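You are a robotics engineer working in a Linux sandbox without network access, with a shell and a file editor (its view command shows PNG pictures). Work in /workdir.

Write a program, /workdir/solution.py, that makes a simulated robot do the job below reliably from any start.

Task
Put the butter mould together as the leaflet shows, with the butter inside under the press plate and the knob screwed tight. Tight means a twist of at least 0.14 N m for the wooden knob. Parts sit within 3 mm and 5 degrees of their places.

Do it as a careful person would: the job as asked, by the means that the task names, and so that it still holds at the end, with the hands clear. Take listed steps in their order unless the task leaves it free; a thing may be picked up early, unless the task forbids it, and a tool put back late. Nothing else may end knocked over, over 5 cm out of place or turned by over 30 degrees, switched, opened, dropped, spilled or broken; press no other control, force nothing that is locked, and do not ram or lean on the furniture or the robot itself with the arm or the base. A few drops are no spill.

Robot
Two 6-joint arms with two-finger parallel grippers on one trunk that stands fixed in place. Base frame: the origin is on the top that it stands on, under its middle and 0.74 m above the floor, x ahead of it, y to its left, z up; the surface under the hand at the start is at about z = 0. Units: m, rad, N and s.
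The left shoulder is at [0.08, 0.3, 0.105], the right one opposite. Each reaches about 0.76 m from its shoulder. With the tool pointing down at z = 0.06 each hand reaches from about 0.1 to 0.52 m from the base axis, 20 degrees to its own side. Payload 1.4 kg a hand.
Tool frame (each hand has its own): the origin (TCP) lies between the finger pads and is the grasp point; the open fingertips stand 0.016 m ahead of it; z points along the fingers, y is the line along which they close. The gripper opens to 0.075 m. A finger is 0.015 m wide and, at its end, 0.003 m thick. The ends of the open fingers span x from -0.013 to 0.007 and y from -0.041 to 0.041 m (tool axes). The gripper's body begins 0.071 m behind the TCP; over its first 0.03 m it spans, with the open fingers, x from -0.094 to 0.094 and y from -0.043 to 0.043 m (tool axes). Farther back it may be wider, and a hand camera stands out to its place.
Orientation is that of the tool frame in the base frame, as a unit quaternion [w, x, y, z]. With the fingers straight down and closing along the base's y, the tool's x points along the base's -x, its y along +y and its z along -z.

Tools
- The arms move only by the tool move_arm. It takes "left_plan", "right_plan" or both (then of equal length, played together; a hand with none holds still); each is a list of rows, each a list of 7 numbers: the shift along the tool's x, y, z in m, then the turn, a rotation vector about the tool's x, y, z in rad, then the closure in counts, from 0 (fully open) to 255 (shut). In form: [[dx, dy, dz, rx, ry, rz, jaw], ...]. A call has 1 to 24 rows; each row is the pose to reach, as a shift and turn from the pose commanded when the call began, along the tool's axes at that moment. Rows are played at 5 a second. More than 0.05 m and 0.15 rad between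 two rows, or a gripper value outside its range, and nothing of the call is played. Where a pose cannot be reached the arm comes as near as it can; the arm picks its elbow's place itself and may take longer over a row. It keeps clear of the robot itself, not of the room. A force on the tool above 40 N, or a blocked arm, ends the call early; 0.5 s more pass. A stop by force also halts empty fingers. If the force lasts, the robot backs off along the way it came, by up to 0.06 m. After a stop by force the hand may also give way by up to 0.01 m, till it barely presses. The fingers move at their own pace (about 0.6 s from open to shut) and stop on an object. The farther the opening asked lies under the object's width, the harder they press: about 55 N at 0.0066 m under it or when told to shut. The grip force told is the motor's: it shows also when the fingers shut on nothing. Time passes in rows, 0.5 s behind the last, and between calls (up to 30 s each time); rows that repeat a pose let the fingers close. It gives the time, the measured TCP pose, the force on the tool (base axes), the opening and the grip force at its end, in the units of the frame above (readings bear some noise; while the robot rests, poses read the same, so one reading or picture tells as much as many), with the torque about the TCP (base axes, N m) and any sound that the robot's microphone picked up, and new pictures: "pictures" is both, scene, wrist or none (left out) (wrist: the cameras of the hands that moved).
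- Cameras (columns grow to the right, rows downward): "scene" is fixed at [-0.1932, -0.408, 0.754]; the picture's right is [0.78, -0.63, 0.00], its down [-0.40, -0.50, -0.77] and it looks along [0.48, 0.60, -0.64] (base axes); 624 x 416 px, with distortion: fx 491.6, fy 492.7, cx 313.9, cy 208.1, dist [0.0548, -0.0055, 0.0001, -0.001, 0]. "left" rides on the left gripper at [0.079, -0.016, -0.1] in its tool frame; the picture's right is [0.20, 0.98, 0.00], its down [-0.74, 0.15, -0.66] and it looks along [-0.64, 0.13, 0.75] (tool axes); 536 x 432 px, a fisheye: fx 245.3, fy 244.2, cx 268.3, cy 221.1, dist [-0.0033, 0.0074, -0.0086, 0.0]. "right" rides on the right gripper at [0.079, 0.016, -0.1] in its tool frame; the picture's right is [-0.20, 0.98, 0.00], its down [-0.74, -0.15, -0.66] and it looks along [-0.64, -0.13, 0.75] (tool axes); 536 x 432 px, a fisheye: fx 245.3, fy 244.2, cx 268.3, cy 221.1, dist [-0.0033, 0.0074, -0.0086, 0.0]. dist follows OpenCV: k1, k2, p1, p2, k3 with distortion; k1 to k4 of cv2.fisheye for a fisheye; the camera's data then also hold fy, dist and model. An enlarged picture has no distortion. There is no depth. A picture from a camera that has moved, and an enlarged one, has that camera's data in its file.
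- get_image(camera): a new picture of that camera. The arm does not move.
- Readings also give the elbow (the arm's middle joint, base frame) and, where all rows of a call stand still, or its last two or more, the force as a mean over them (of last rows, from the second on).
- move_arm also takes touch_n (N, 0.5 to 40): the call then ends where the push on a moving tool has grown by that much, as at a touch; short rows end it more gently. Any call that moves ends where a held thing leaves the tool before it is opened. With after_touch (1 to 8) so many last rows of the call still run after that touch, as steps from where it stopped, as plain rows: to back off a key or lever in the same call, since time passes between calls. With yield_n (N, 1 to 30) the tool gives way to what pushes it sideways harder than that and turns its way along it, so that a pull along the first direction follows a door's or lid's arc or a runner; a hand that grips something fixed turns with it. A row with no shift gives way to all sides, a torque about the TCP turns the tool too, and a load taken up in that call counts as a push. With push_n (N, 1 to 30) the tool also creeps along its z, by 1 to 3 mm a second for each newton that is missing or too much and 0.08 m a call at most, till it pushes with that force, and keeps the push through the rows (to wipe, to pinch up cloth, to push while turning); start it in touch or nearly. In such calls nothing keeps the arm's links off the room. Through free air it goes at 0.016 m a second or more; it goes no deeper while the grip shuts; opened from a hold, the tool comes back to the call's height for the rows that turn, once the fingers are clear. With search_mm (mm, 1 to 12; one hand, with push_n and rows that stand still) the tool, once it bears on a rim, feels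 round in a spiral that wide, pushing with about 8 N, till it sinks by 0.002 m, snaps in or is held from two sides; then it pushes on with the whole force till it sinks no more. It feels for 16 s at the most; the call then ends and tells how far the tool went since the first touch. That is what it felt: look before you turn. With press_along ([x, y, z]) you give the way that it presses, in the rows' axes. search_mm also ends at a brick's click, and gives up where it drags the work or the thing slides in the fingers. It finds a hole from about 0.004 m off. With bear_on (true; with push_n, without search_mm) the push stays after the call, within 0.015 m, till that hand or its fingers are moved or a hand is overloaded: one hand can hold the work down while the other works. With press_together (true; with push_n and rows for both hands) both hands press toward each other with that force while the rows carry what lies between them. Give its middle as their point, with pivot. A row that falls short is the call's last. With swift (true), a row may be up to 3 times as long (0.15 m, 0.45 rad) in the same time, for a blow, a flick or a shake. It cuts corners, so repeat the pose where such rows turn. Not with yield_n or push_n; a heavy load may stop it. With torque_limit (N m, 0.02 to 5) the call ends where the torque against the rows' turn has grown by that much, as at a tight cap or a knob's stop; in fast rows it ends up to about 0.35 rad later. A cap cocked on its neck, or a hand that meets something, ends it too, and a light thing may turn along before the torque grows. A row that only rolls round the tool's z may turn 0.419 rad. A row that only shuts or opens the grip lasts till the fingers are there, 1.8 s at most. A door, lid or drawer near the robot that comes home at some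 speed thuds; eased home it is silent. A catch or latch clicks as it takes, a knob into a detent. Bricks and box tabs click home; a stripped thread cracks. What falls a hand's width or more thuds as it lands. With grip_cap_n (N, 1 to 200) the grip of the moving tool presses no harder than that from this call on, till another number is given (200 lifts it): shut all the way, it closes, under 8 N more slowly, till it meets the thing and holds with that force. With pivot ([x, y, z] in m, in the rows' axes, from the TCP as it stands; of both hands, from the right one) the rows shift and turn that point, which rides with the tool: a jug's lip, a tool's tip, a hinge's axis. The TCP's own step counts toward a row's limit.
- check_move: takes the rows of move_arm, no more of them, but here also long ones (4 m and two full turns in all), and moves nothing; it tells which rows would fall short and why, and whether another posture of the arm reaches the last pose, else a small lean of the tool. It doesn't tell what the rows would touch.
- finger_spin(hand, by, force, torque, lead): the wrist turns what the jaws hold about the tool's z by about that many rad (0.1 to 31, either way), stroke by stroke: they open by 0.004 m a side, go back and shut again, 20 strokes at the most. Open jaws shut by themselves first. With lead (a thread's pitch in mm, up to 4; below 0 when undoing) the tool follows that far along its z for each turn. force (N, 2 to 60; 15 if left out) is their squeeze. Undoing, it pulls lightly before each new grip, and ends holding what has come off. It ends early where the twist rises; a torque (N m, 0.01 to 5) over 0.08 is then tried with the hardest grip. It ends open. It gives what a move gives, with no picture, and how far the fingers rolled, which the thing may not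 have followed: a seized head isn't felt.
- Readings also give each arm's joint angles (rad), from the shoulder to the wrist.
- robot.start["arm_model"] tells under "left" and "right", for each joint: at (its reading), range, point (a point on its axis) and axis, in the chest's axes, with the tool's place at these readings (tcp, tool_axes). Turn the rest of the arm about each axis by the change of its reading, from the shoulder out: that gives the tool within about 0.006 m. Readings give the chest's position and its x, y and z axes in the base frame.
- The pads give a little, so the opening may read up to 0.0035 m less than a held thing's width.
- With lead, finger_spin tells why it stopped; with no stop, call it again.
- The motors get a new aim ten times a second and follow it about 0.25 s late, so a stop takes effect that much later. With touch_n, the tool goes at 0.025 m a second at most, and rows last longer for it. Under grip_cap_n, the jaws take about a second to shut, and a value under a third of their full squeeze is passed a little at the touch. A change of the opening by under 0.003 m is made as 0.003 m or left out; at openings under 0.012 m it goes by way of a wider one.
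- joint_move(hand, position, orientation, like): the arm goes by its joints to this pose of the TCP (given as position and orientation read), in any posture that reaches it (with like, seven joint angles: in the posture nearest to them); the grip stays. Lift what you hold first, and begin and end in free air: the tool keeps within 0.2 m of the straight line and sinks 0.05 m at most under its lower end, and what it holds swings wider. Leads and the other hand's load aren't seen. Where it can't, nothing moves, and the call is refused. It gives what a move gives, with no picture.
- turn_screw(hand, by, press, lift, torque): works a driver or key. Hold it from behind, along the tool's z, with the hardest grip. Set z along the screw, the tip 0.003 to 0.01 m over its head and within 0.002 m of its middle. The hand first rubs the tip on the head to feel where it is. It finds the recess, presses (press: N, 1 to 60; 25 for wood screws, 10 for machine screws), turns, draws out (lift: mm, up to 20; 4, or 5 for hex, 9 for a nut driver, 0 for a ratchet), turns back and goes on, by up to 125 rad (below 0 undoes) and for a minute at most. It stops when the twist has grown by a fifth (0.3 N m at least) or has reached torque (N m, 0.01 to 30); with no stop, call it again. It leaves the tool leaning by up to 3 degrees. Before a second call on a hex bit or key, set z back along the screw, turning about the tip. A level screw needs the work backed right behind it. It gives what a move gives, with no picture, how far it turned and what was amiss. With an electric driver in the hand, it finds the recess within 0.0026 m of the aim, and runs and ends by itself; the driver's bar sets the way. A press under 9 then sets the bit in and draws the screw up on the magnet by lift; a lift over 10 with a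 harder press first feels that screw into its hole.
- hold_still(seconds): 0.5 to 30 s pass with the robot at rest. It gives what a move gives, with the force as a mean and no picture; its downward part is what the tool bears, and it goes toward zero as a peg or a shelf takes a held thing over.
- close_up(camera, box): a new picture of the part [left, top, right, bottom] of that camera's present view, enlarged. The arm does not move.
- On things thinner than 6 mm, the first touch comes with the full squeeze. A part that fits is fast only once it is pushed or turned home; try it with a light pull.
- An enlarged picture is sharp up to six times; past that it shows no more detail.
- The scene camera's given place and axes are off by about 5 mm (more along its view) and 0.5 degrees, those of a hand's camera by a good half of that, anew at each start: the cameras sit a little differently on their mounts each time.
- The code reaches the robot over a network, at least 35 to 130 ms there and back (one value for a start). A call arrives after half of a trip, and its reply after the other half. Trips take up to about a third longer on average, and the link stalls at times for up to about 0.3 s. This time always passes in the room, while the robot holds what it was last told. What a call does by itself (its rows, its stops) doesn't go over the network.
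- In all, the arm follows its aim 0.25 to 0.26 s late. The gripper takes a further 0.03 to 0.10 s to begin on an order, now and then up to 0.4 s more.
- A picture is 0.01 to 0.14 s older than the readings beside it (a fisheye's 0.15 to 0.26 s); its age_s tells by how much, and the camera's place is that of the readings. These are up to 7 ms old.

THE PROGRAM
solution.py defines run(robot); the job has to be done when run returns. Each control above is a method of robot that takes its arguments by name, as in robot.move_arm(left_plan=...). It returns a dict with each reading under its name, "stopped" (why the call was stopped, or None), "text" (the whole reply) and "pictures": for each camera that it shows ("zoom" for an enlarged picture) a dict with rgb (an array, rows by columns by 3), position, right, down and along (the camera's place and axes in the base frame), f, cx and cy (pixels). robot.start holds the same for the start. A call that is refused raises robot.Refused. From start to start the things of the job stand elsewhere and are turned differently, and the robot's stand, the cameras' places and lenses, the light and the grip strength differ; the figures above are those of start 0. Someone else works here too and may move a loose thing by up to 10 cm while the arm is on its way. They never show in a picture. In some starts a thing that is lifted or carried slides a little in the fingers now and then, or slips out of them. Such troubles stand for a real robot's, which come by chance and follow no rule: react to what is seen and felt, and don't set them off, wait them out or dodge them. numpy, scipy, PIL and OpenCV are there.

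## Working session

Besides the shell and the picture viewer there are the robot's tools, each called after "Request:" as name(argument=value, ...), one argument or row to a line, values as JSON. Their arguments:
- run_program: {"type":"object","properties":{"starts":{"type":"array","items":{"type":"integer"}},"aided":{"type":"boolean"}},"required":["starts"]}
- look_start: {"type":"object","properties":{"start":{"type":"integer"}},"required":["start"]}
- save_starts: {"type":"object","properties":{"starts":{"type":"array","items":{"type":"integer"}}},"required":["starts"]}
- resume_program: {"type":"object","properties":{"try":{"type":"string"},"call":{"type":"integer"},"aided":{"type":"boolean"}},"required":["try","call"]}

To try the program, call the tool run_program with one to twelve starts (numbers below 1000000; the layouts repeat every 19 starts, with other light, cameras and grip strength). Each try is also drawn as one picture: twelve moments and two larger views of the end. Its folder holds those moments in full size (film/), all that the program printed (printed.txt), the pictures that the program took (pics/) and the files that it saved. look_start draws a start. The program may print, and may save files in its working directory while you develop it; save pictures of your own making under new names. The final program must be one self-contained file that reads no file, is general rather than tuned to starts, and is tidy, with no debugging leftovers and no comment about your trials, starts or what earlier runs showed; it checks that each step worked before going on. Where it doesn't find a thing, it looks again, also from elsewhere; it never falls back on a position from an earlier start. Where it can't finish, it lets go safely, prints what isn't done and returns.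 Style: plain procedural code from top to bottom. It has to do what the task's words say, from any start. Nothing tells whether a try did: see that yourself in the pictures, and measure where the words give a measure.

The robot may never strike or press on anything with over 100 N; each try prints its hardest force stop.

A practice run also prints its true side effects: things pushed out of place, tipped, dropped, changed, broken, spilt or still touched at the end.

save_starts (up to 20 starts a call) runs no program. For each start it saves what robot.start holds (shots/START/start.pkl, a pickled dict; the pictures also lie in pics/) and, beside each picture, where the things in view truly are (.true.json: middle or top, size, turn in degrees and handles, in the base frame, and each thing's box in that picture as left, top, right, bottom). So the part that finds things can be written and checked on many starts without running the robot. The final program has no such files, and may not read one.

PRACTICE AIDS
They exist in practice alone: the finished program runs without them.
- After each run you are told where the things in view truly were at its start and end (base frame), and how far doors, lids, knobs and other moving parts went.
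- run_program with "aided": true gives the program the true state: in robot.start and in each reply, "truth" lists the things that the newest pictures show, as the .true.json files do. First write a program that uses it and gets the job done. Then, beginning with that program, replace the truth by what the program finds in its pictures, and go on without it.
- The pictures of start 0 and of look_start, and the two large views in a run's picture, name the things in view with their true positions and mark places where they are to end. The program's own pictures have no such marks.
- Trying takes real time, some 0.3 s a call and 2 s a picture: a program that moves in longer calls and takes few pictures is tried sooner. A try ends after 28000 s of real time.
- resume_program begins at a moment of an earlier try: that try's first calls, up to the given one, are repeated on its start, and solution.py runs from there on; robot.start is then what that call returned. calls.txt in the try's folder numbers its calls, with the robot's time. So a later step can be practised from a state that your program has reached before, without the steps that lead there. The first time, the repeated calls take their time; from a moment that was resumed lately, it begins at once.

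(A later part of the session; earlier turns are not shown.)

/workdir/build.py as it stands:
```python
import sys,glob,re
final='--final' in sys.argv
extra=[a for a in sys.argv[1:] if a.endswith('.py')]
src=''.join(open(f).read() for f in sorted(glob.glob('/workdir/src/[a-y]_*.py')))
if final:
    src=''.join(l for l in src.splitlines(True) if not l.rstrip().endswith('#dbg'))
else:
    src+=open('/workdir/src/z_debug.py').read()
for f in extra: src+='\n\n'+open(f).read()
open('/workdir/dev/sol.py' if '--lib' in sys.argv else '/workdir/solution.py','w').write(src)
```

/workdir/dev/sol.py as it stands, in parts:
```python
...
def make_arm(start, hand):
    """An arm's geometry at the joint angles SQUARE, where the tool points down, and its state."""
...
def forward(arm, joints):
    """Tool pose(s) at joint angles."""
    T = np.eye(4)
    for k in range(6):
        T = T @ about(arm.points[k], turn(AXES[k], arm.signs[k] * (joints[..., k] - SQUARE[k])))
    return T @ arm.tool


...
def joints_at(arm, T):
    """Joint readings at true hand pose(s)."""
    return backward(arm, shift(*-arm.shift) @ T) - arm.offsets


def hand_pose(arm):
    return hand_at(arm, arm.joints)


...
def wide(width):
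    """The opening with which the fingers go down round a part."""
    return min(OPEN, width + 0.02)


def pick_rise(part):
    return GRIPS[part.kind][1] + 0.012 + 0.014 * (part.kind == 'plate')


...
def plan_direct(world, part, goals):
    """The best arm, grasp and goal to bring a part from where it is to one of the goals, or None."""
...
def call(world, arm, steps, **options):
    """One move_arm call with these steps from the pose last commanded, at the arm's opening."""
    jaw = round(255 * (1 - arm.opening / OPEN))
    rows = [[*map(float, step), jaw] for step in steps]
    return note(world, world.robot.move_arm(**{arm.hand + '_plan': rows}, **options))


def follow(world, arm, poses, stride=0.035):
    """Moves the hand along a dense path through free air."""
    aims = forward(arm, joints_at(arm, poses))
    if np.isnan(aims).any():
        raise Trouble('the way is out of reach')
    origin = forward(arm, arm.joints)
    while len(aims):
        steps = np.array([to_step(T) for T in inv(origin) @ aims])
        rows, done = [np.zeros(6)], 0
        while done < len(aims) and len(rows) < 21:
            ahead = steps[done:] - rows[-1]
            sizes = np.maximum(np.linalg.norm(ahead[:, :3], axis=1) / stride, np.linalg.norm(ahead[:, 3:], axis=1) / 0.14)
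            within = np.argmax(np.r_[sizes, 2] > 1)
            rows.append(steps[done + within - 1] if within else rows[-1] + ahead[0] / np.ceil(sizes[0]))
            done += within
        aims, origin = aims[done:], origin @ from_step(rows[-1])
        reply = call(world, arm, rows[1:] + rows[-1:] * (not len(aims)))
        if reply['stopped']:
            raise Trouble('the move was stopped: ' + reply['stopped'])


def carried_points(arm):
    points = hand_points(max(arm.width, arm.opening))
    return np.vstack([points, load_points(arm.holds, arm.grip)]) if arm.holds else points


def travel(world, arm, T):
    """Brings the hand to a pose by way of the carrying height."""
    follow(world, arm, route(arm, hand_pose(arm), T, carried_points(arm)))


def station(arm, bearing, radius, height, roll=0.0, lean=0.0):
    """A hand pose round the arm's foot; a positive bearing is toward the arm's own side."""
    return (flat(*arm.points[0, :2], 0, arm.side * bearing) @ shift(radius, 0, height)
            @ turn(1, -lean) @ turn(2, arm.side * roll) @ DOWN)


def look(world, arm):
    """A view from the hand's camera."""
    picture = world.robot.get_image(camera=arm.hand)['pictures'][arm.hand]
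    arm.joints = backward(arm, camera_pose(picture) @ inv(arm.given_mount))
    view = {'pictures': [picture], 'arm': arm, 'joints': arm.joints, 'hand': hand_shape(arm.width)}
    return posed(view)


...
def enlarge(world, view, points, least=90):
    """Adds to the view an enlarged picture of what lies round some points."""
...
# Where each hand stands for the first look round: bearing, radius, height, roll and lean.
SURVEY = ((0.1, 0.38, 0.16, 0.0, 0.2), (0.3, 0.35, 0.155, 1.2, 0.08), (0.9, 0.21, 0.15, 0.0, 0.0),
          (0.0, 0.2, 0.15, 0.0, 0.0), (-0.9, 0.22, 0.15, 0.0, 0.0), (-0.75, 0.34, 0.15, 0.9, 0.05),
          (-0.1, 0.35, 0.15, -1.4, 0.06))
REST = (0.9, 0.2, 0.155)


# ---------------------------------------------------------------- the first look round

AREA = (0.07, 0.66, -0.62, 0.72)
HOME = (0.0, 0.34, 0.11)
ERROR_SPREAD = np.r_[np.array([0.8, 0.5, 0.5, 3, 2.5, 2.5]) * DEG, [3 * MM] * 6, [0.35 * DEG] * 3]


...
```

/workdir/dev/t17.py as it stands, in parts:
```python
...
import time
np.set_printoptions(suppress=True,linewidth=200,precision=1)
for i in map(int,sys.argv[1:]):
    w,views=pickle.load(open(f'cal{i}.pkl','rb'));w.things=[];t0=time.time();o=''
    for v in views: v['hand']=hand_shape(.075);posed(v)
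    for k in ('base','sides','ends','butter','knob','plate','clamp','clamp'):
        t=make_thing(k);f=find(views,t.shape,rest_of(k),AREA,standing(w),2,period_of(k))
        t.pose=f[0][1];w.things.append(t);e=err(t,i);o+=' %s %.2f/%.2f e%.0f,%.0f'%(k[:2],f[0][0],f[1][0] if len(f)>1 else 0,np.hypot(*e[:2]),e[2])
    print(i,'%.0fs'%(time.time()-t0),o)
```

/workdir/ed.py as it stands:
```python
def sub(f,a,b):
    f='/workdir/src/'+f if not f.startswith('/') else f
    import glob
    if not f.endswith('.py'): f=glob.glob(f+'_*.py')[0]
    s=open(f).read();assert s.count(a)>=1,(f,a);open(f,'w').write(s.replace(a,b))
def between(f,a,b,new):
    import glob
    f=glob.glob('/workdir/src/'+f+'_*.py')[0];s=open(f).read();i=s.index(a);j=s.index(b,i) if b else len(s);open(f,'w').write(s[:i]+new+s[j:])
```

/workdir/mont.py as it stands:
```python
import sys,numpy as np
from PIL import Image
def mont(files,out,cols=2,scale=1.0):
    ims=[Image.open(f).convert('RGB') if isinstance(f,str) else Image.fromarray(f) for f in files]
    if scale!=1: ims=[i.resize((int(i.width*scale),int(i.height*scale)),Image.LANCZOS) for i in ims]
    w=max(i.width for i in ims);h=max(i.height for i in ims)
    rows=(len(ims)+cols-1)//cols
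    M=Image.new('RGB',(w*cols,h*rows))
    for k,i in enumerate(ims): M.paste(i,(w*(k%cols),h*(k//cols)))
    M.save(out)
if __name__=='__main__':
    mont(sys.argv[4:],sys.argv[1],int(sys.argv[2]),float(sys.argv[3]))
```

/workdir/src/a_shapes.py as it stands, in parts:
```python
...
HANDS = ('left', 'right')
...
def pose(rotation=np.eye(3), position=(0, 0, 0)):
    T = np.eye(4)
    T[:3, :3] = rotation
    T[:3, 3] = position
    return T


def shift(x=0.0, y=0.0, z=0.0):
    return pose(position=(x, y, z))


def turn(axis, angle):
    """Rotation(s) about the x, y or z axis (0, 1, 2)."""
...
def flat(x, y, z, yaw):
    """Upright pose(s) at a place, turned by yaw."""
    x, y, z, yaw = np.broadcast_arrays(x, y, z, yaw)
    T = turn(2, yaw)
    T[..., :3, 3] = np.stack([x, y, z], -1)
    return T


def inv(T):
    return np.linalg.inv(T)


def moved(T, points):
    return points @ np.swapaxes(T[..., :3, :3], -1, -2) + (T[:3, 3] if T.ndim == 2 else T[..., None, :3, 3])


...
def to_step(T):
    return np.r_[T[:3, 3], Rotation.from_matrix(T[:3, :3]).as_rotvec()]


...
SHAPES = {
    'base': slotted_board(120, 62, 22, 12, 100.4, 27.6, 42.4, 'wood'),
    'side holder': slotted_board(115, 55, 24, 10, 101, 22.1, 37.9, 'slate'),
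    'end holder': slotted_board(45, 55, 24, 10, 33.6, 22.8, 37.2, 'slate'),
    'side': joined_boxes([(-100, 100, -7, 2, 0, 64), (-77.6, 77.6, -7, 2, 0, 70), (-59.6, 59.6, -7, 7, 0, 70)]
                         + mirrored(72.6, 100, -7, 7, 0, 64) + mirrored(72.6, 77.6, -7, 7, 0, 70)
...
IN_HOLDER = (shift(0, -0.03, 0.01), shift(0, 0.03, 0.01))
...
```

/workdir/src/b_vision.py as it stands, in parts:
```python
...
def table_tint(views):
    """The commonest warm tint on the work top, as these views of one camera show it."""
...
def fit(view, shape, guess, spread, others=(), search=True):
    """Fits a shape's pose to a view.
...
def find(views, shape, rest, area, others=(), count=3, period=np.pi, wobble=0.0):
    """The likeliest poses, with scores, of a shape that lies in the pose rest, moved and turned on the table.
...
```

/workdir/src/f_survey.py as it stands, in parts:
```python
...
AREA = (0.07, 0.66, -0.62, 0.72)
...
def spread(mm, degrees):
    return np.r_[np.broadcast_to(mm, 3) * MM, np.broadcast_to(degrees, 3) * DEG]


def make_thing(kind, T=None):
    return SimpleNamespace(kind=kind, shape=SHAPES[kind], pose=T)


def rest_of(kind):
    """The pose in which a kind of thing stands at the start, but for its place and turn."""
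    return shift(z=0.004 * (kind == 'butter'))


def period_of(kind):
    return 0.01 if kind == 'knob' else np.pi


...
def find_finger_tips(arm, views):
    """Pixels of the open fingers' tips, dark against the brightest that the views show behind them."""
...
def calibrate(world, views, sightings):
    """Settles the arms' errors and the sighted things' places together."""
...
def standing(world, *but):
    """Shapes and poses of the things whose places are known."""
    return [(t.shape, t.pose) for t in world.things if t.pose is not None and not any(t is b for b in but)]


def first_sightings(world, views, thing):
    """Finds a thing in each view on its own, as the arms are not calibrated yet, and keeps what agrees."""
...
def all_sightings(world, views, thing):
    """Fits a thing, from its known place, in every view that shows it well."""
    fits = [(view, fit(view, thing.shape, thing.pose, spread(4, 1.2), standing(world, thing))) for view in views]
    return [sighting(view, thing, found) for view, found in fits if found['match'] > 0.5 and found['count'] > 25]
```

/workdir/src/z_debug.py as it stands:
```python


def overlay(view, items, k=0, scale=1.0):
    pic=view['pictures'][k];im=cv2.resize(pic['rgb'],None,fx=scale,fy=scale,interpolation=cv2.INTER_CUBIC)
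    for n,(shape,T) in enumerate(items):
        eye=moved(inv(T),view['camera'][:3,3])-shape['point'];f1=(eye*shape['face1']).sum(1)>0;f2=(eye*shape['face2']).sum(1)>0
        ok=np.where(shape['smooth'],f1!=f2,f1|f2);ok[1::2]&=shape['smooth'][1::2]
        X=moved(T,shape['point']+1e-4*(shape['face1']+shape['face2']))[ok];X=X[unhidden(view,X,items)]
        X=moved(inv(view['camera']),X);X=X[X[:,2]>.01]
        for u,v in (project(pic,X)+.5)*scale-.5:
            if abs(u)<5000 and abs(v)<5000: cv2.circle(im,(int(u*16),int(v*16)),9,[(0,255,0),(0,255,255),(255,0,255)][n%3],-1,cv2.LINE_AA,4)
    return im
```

```bash
cd /workdir; python3 - <<'E'
from ed import *
sub('e',"(0.9, 0.21, 0.15, 0.0, 0.0),\n          (0.0, 0.2, 0.15, 0.0, 0.0), (-0.9, 0.22, 0.15, 0.0, 0.0), (-0.75, 0.34, 0.15, 0.9, 0.05),\n          (-0.1","(0.8, 0.38, 0.165, 0.0, 0.2),\n          (0.9, 0.21, 0.15, 0.0, 0.0), (0.0, 0.2, 0.15, 0.0, 0.0), (-0.9, 0.22, 0.15, 0.0, 0.0),\n          (-0.75, 0.34, 0.15, 0.9, 0.05), (-0.1")
sub('e','''def follow(world, arm, poses, stride=0.035):
    """Moves the hand along a dense path through free air."""
    aims = forward(arm, joints_at(arm, poses))''','''def follow(world, arm, poses, stride=0.035, **options):
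    """Moves the hand to a pose, or along a dense path, by at most stride a row."""
    aims = forward(arm, joints_at(arm, np.reshape(poses, (-1, 4, 4))))''')
sub('e',"rows[1:] + rows[-1:] * (not len(aims)))","rows[1:] + rows[-1:] * (not len(aims)), **options)")
sub('e',"""reply['stopped'])
""","""reply['stopped'])
    return reply


def set_fingers(world, arm, opening, **options):
    arm.opening = opening
    return call(world, arm, np.zeros((2, 6)), **options)
""")
sub('e',"""REST = (0.9, 0.2, 0.155)
""","""REST = (0.9, 0.2, 0.155)


def rest(world, arm):
    \"\"\"Takes an arm out of the way.\"\"\"
    T = station(arm, *REST)
    if np.linalg.norm((hand_pose(arm) - T)[:3, 3]) > 0.03:
        travel(world, arm, T)
""")
sub('f',"return SimpleNamespace(kind=kind, shape=SHAPES[kind], pose=T)","""return SimpleNamespace(kind=kind, shape=SHAPES[kind], pose=T, on=on)


def relocate(world, thing, T):
    \"\"\"Gives a thing a new pose; what stands on it goes along.\"\"\"
    for other in world.things:
        if other.on is thing:
            relocate(world, other, T @ inv(thing.pose) @ other.pose)
    thing.pose = T""")
sub('f',"def make_thing(kind, T=None):","def make_thing(kind, T=None, on=None):")
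open('src/f_survey.py','a').write('''

def survey(world):
    """Looks round with both hands, calibrates the arms and finds the things."""
    views = []
    for arm in reversed(world.arms):
        own = []
        for where in SURVEY:
            travel(world, arm, station(arm, *where))
            own.append(look(world, arm))
        rest(world, arm)
        arm.lens, arm.table, arm.tips = own[0]['pictures'][0], table_tint(own), find_finger_tips(arm, own)
        views += own
    kinds = ['base', 'sides', 'ends', 'butter', 'knob', 'plate']
    world.things = [make_thing(kind) for kind in kinds]
    calibrate(world, views, [s for thing in world.things for s in first_sightings(world, views, thing)])
    world.things = [make_thing(kind) for kind in kinds + ['clamp', 'clamp']]
    sightings = []
    for thing in world.things:
        for score, T in find(views, thing.shape, rest_of(thing.kind), AREA, standing(world), 2, period_of(thing.kind)):
            thing.pose = T
            own = all_sightings(world, views, thing) if score > 0.2 else []
            if own:
                sightings += own
                break
            thing.pose = None
    calibrate(world, views, sightings)


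def unpack(world, thing):
    """Takes a full holder for the holder and its two boards; the sides' grooves are first taken to face the robot."""
    board = thing.kind[:-1]
    T = thing.pose @ turn(2, np.pi * (thing.pose[0, 1] > 0))
    thing.kind, thing.shape, thing.pose = board + ' holder', SHAPES[board + ' holder'], T
    world.things += [make_thing(board, T @ slot, thing) for slot in IN_HOLDER]
''')
open('src/z_debug.py','a').write('''

np.set_printoptions(suppress=True,linewidth=200,precision=1)
SHOT=[0]
def snap(view,items,name):
    SHOT[0]+=1
    ims=[cv2.copyMakeBorder(overlay(view,items,k),0,536-p['rgb'].shape[0],0,0,0) for k,p in enumerate(view['pictures'])]
    cv2.imwrite('v%03d_%s.jpg'%(SHOT[0],name),np.hstack(ims)[...,::-1],[1,92])
def mmdeg(T): return to_step(T)/spread(1,1)
''')
E
cat > dev/x_side.py <<'E'
def run(robot):
    import pickle
    world=SimpleNamespace(robot=robot,arms=[make_arm(robot.start,h) for h in HANDS],things=[])
    survey(world)
    for t in list(world.things):
        if t.kind in('sides','ends'): unpack(world,t)
    base=world.things[0];LOG=[]
    PL=[flat(0,-.035,.012,0),flat(0,.035,.012,np.pi)]
    part=[t for t in world.things if t.kind=='side'][0]
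    p=plan_direct(world,part,[base.pose@g for g in PL]);arm=p.arm;place=inv(base.pose)@p.goal
    arm.opening=wide(p.width)
    travel(world,arm,shift(z=pick_rise(part))@part.pose@p.grasp)
    for k in range(3):
        v=look(world,arm);enlarge(world,v,moved(part.pose@p.grasp,np.array([[.06,0,.016],[0,0,0]])),170)
        f=fit(v,part.shape,part.pose,spread((3,3,2),(1,.7,1.5)),standing(world,part));g=fit(v,part.shape,f['pose']@turn(2,np.pi),spread(1,.5),standing(world,part),False)
        print('pick',k,'%.2f %.2f'%(f['match'],g['match']),f['count'],mmdeg(inv(part.pose)@f['pose']));part.pose=f['pose'];snap(v,[(part.shape,part.pose)],'pick');LOG.append(v)
        if k<2: follow(world,arm,part.pose@p.grasp,.01)
    r=set_fingers(world,arm,0);print(r['left_width'],r['left_finger_force'])
    arm.holds,arm.grip=part,inv(hand_pose(arm))@part.pose;part.pose=None;part.on=None
    follow(world,arm,shift(z=.03)@hand_pose(arm),.006)
    travel(world,arm,shift(z=.016)@p.goal@inv(arm.grip))
    def measure(tag):
        v=look(world,arm);H=hand_pose(arm);P=H@arm.grip;s=np.sign(arm.grip[0,0])
        enlarge(world,v,moved(P,np.array([[s*.105,0,0],[s*.05,0,.07]])),150);enlarge(world,v,moved(P,np.array([[s*.04,0,0],[0,0,.07]])),180)
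        f=fit(v,part.shape,P,spread((1.5,.7,1.5),(.5,1,.5)),standing(world))
        g=fit(v,base.shape,base.pose,spread(2,.7),standing(world,base)+[(part.shape,f['pose'])])
        arm.grip=inv(H)@f['pose'];base.pose=g['pose'];snap(v,[(part.shape,f['pose']),(base.shape,base.pose)],tag);LOG.append(v)
        print(tag,'%.2f %.2f'%(f['match'],g['match']),'grip',mmdeg(arm.grip@p.grasp).round(2),'err',mmdeg(inv(base.pose@place)@f['pose']).round(2))
    np.set_printoptions(precision=2)
    for k in range(5):
        measure('hover');follow(world,arm,shift(z=.013)@base.pose@place@inv(arm.grip),.004)
    measure('hover')
    for z in (.007,.003,0,-.003,-.006):
        r=follow(world,arm,shift(z=z)@base.pose@place@inv(arm.grip),.002);measure('down');print('   F',r['left_wrist_force'],r['left_ft_torque'])
    set_fingers(world,arm,.022);follow(world,arm,shift(z=.06)@hand_pose(arm),.01)
E
python3 build.py dev/x_side.py
```

```text
(no output)
```

Request:
run_program(
  starts=[1],
  aided=true,
)

```text
start 1: the program ran to its end; ended at 127 s after 94 calls; force stops 0; side effects: none; picture: runs/010_start1/film.png
truly, at the start (base frame, m): mould base middle [0.296, 0.056, 0.011], turned -70.0 degrees; mould side middle [0.192, 0.408, 0.045], turned 111.0 degrees; mould end middle [0.397, 0.32, 0.04], turned -57.0 degrees; mould clamp middle [0.444, 0.106, 0.02], turned -3.0 degrees; mould side middle [0.248, 0.43, 0.045], turned 111.0 degrees; mould end middle [0.429, 0.27, 0.04], turned -57.0 degrees; mould clamp middle [0.109, -0.09, 0.02], turned -102.0 degrees; butter block middle [0.469, -0.092, 0.029], turned -87.0 degrees; press plate middle [0.289, -0.313, 0.016], turned 14.0 degrees; wooden knob middle [0.471, -0.313, 0.019], turned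 -165.0 degrees; side holder middle [0.22, 0.419, 0.012], turned -69.0 degrees; butter dish middle [0.469, -0.092, 0.005], turned -87.0 degrees; end holder middle [0.413, 0.295, 0.012], turned -57.0 degrees; leaflet middle [0.651, 0.055, 0.133], turned -94.0 degrees; scrubbing brush middle [0.71, 0.573, 0.042], turned -96.0 degrees
truly, at the end (base frame, m): mould base middle [0.296, 0.056, 0.011], turned -70.0 degrees; mould side middle [0.192, 0.408, 0.045], turned 111.0 degrees; mould end middle [0.397, 0.32, 0.04], turned -57.0 degrees; mould clamp middle [0.444, 0.106, 0.02], turned -3.0 degrees; mould side middle [0.263, 0.045, 0.047], turned -70.0 degrees; mould end middle [0.429, 0.27, 0.04], turned -57.0 degrees; mould clamp middle [0.109, -0.09, 0.02], turned -102.0 degrees; butter block middle [0.469, -0.092, 0.029], turned -87.0 degrees; press plate middle [0.289, -0.313, 0.016], turned 14.0 degrees; wooden knob middle [0.471, -0.313, 0.019], turned -165.0 degrees; butter dish middle [0.469, -0.092, 0.005], turned -87.0 degrees; end holder middle [0.413, 0.295, 0.012], turned -57.0 degrees; leaflet middle [0.651, 0.055, 0.133], turned -94.0 degrees; side holder middle [0.22, 0.419, 0.012], turned -69.0 degrees
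pick 0 0.59 0.52 272 [-0.2 -1.   0.1 -0.6 -0.4 -0.4]
pick 1 0.54 0.45 264 [ 0.8 -0.5 -0.1 -0.  -0.2  0. ]
pick 2 0.53 0.45 260 [ 0.5  0.2 -0.1 -0.1  0.   0.1]
0.0137 54.2
hover 0.45 0.73 grip [-1.29  0.59 -1.46  0.11 -0.27  0.07] err [-0.53  0.01 14.06 -0.92  0.77 -0.01]
hover 0.50 0.73 grip [-1.33  0.45 -1.82  0.47 -0.61  0.16] err [-0.54 -0.93 14.26 -0.81 -0.23 -0.03]
hover 0.44 0.73 grip [-1.4   0.69 -0.95  0.21 -0.3   0.06] err [ 0.13  0.57 13.34  0.55  0.13 -0.22]
hover 0.43 0.73 grip [-1.39  0.72 -0.85  0.21 -0.24  0.05] err [ 0.3   0.18 13.13  0.44  0.16 -0.19]
hover 0.46 0.74 grip [-1.42  0.74 -0.72  0.09 -0.1   0.07] err [ 0.33 -0.51 12.96 -0.09  0.16  0.04]
hover 0.45 0.73 grip [-1.41  0.72 -0.73  0.18 -0.06  0.08] err [ 0.46  0.   12.56 -0.13  0.18  0.02]
down 0.44 0.72 grip [-1.27  0.6  -1.31  0.14 -0.19  0.14] err [-0.34  0.18  8.06 -0.04 -0.08 -0.05]
   F [0.1, -1.3, 0.6] [0.13, 0.07, -0.01]
down 0.44 0.73 grip [-1.29  0.62 -1.34  0.16 -0.14  0.15] err [-0.3   0.16  8.27 -0.04 -0.21 -0.07]
   F [1.5, -2.8, 2.9] [0.29, 0.11, 0.05]
down 0.45 0.73 grip [-1.85  0.55 -2.12  0.45  1.49  0.39] err [ 0.87  0.1   5.11 -0.18  0.9  -0.21]
   F [0.7, -1.6, 3.7] [0.07, 0.08, 0.01]
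down 0.40 0.73 grip [-2.18  0.55 -2.38  0.67  3.13  0.63] err [ 1.46  0.05  5.18  0.14  0.55 -0.3 ]
   F [0.0, -1.8, 7.5] [0.19, 0.12, 0.03]
down 0.50 0.75 grip [-1.69  0.48 -2.11  1.09  2.57  0.51] err [ 0.74 -0.65  1.05 -0.03 -0.98 -0.12]
   F [0.3, -2.0, 13.2] [0.21, 0.22, -0.03]
```

```bash
cd /workdir; ls runs/010_start1 | head -30; python3 mont.py pics/a.png 1 1.0 runs/010_start1/v001_pick.jpg runs/010_start1/v009_hover.jpg runs/010_start1/v013_down.jpg
```

```text
calls.txt
film
film.png
pics
printed.txt
solution.py
v001_pick.jpg
v002_pick.jpg
v003_pick.jpg
v004_hover.jpg
v005_hover.jpg
v006_hover.jpg
v007_hover.jpg
v008_hover.jpg
v009_hover.jpg
v010_down.jpg
v011_down.jpg
v012_down.jpg
v013_down.jpg
v014_down.jpg
```

View /workdir/pics/a.png

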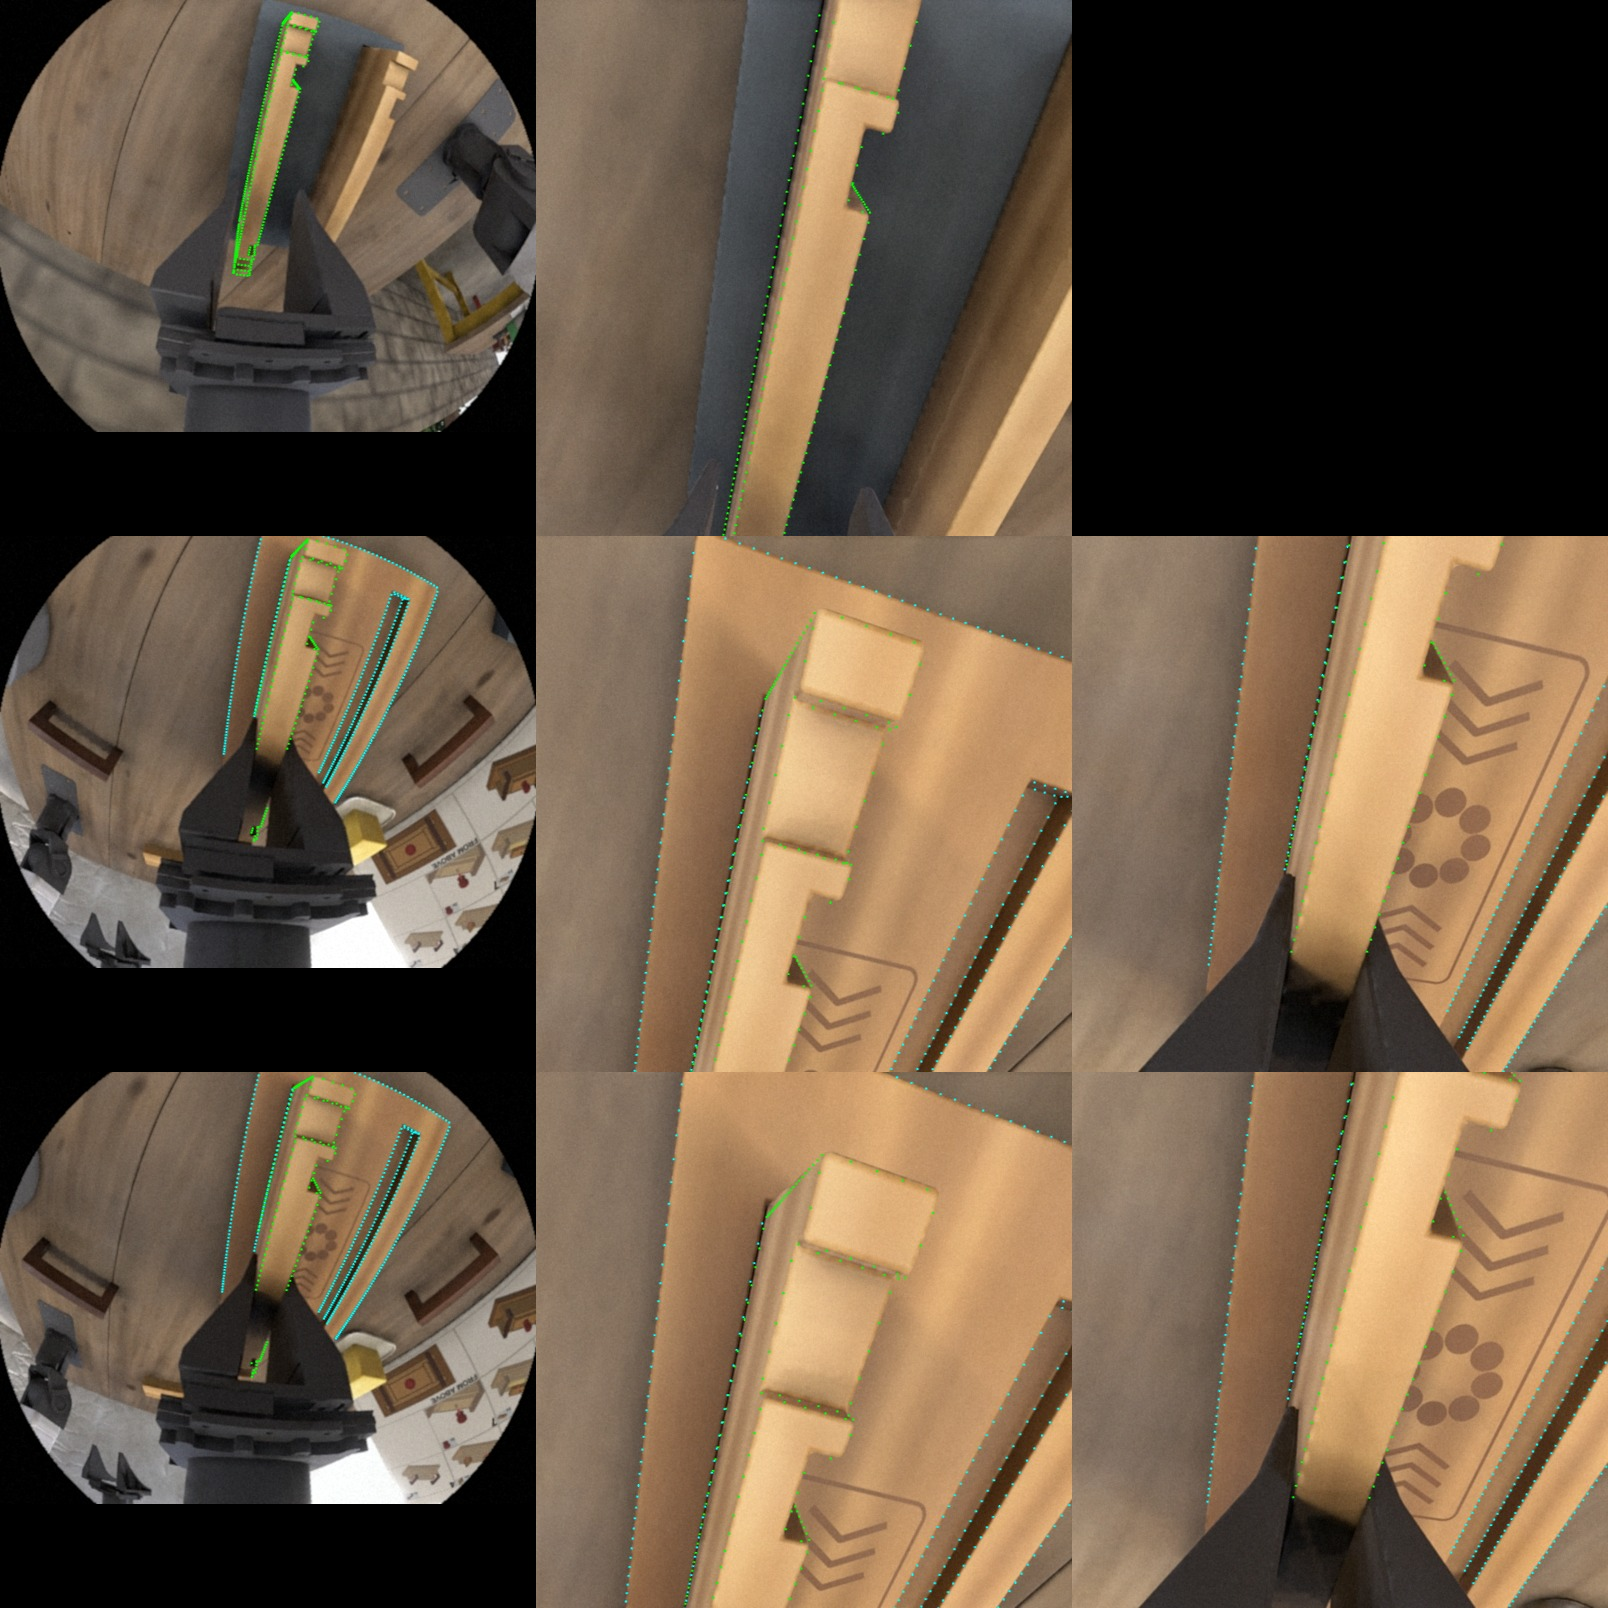

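```bash
cd /workdir; ls runs/010_start1/pics/*.png | xargs -n1 basename | tr '\n' ' ' | cut -c1-900; echo; sed -n '40,60p' runs/010_start1/calls.txt | cut -c1-150; python3 - <<'E'
import cv2,glob,numpy as np
f=sorted(glob.glob('runs/010_start1/pics/*zoom.png'))
a=cv2.imread(f[0]);b=cv2.imread(f[13])
cv2.imwrite('pics/a.png',np.hstack([cv2.resize(a[20:240,230:410],None,fx=3.5,fy=3.5,interpolation=cv2.INTER_CUBIC),cv2.resize(b[50:270,210:410],None,fx=3.5,fy=3.5,interpolation=cv2.INTER_CUBIC)]))
E
```

```text
000_left.png 000_right.png 000_scene.png 002_right.png 005_right.png 007_right.png 009_right.png 012_right.png 014_right.png 017_right.png 019_right.png 024_left.png 027_left.png 029_left.png 031_left.png 034_left.png 036_left.png 039_left.png 041_left.png 047_left.png 048_zoom.png 050_left.png 051_zoom.png 053_left.png 054_zoom.png 061_left.png 062_zoom.png 063_zoom.png 065_left.png 066_zoom.png 067_zoom.png 069_left.png 070_zoom.png 071_zoom.png 073_left.png 074_zoom.png 075_zoom.png 078_left.png 079_zoom.png 080_zoom.png 082_left.png 083_zoom.png 084_zoom.png 086_left.png 087_zoom.png 088_zoom.png 090_left.png 091_zoom.png 092_zoom.png 095_left.png 096_zoom.png 097_zoom.png 099_left.png 100_zoom.png 101_zoom.png 104_left.png 105_zoom.png 106_zoom.png 

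40 91.7 s move_arm
41 91.8 s get_image
42 91.8 s close_up
43 93.0 s move_arm
44 93.1 s get_image
45 93.1 s close_up
46 94.5 s move_arm
47 96.3 s move_arm
48 100.8 s move_arm
49 104.0 s move_arm
50 104.1 s get_image
51 104.1 s close_up
52 104.2 s close_up
53 105.5 s move_arm
54 105.6 s get_image
55 105.6 s close_up
56 105.7 s close_up
57 107.1 s move_arm
58 107.1 s get_image
59 107.2 s close_up
60 107.2 s close_up
```

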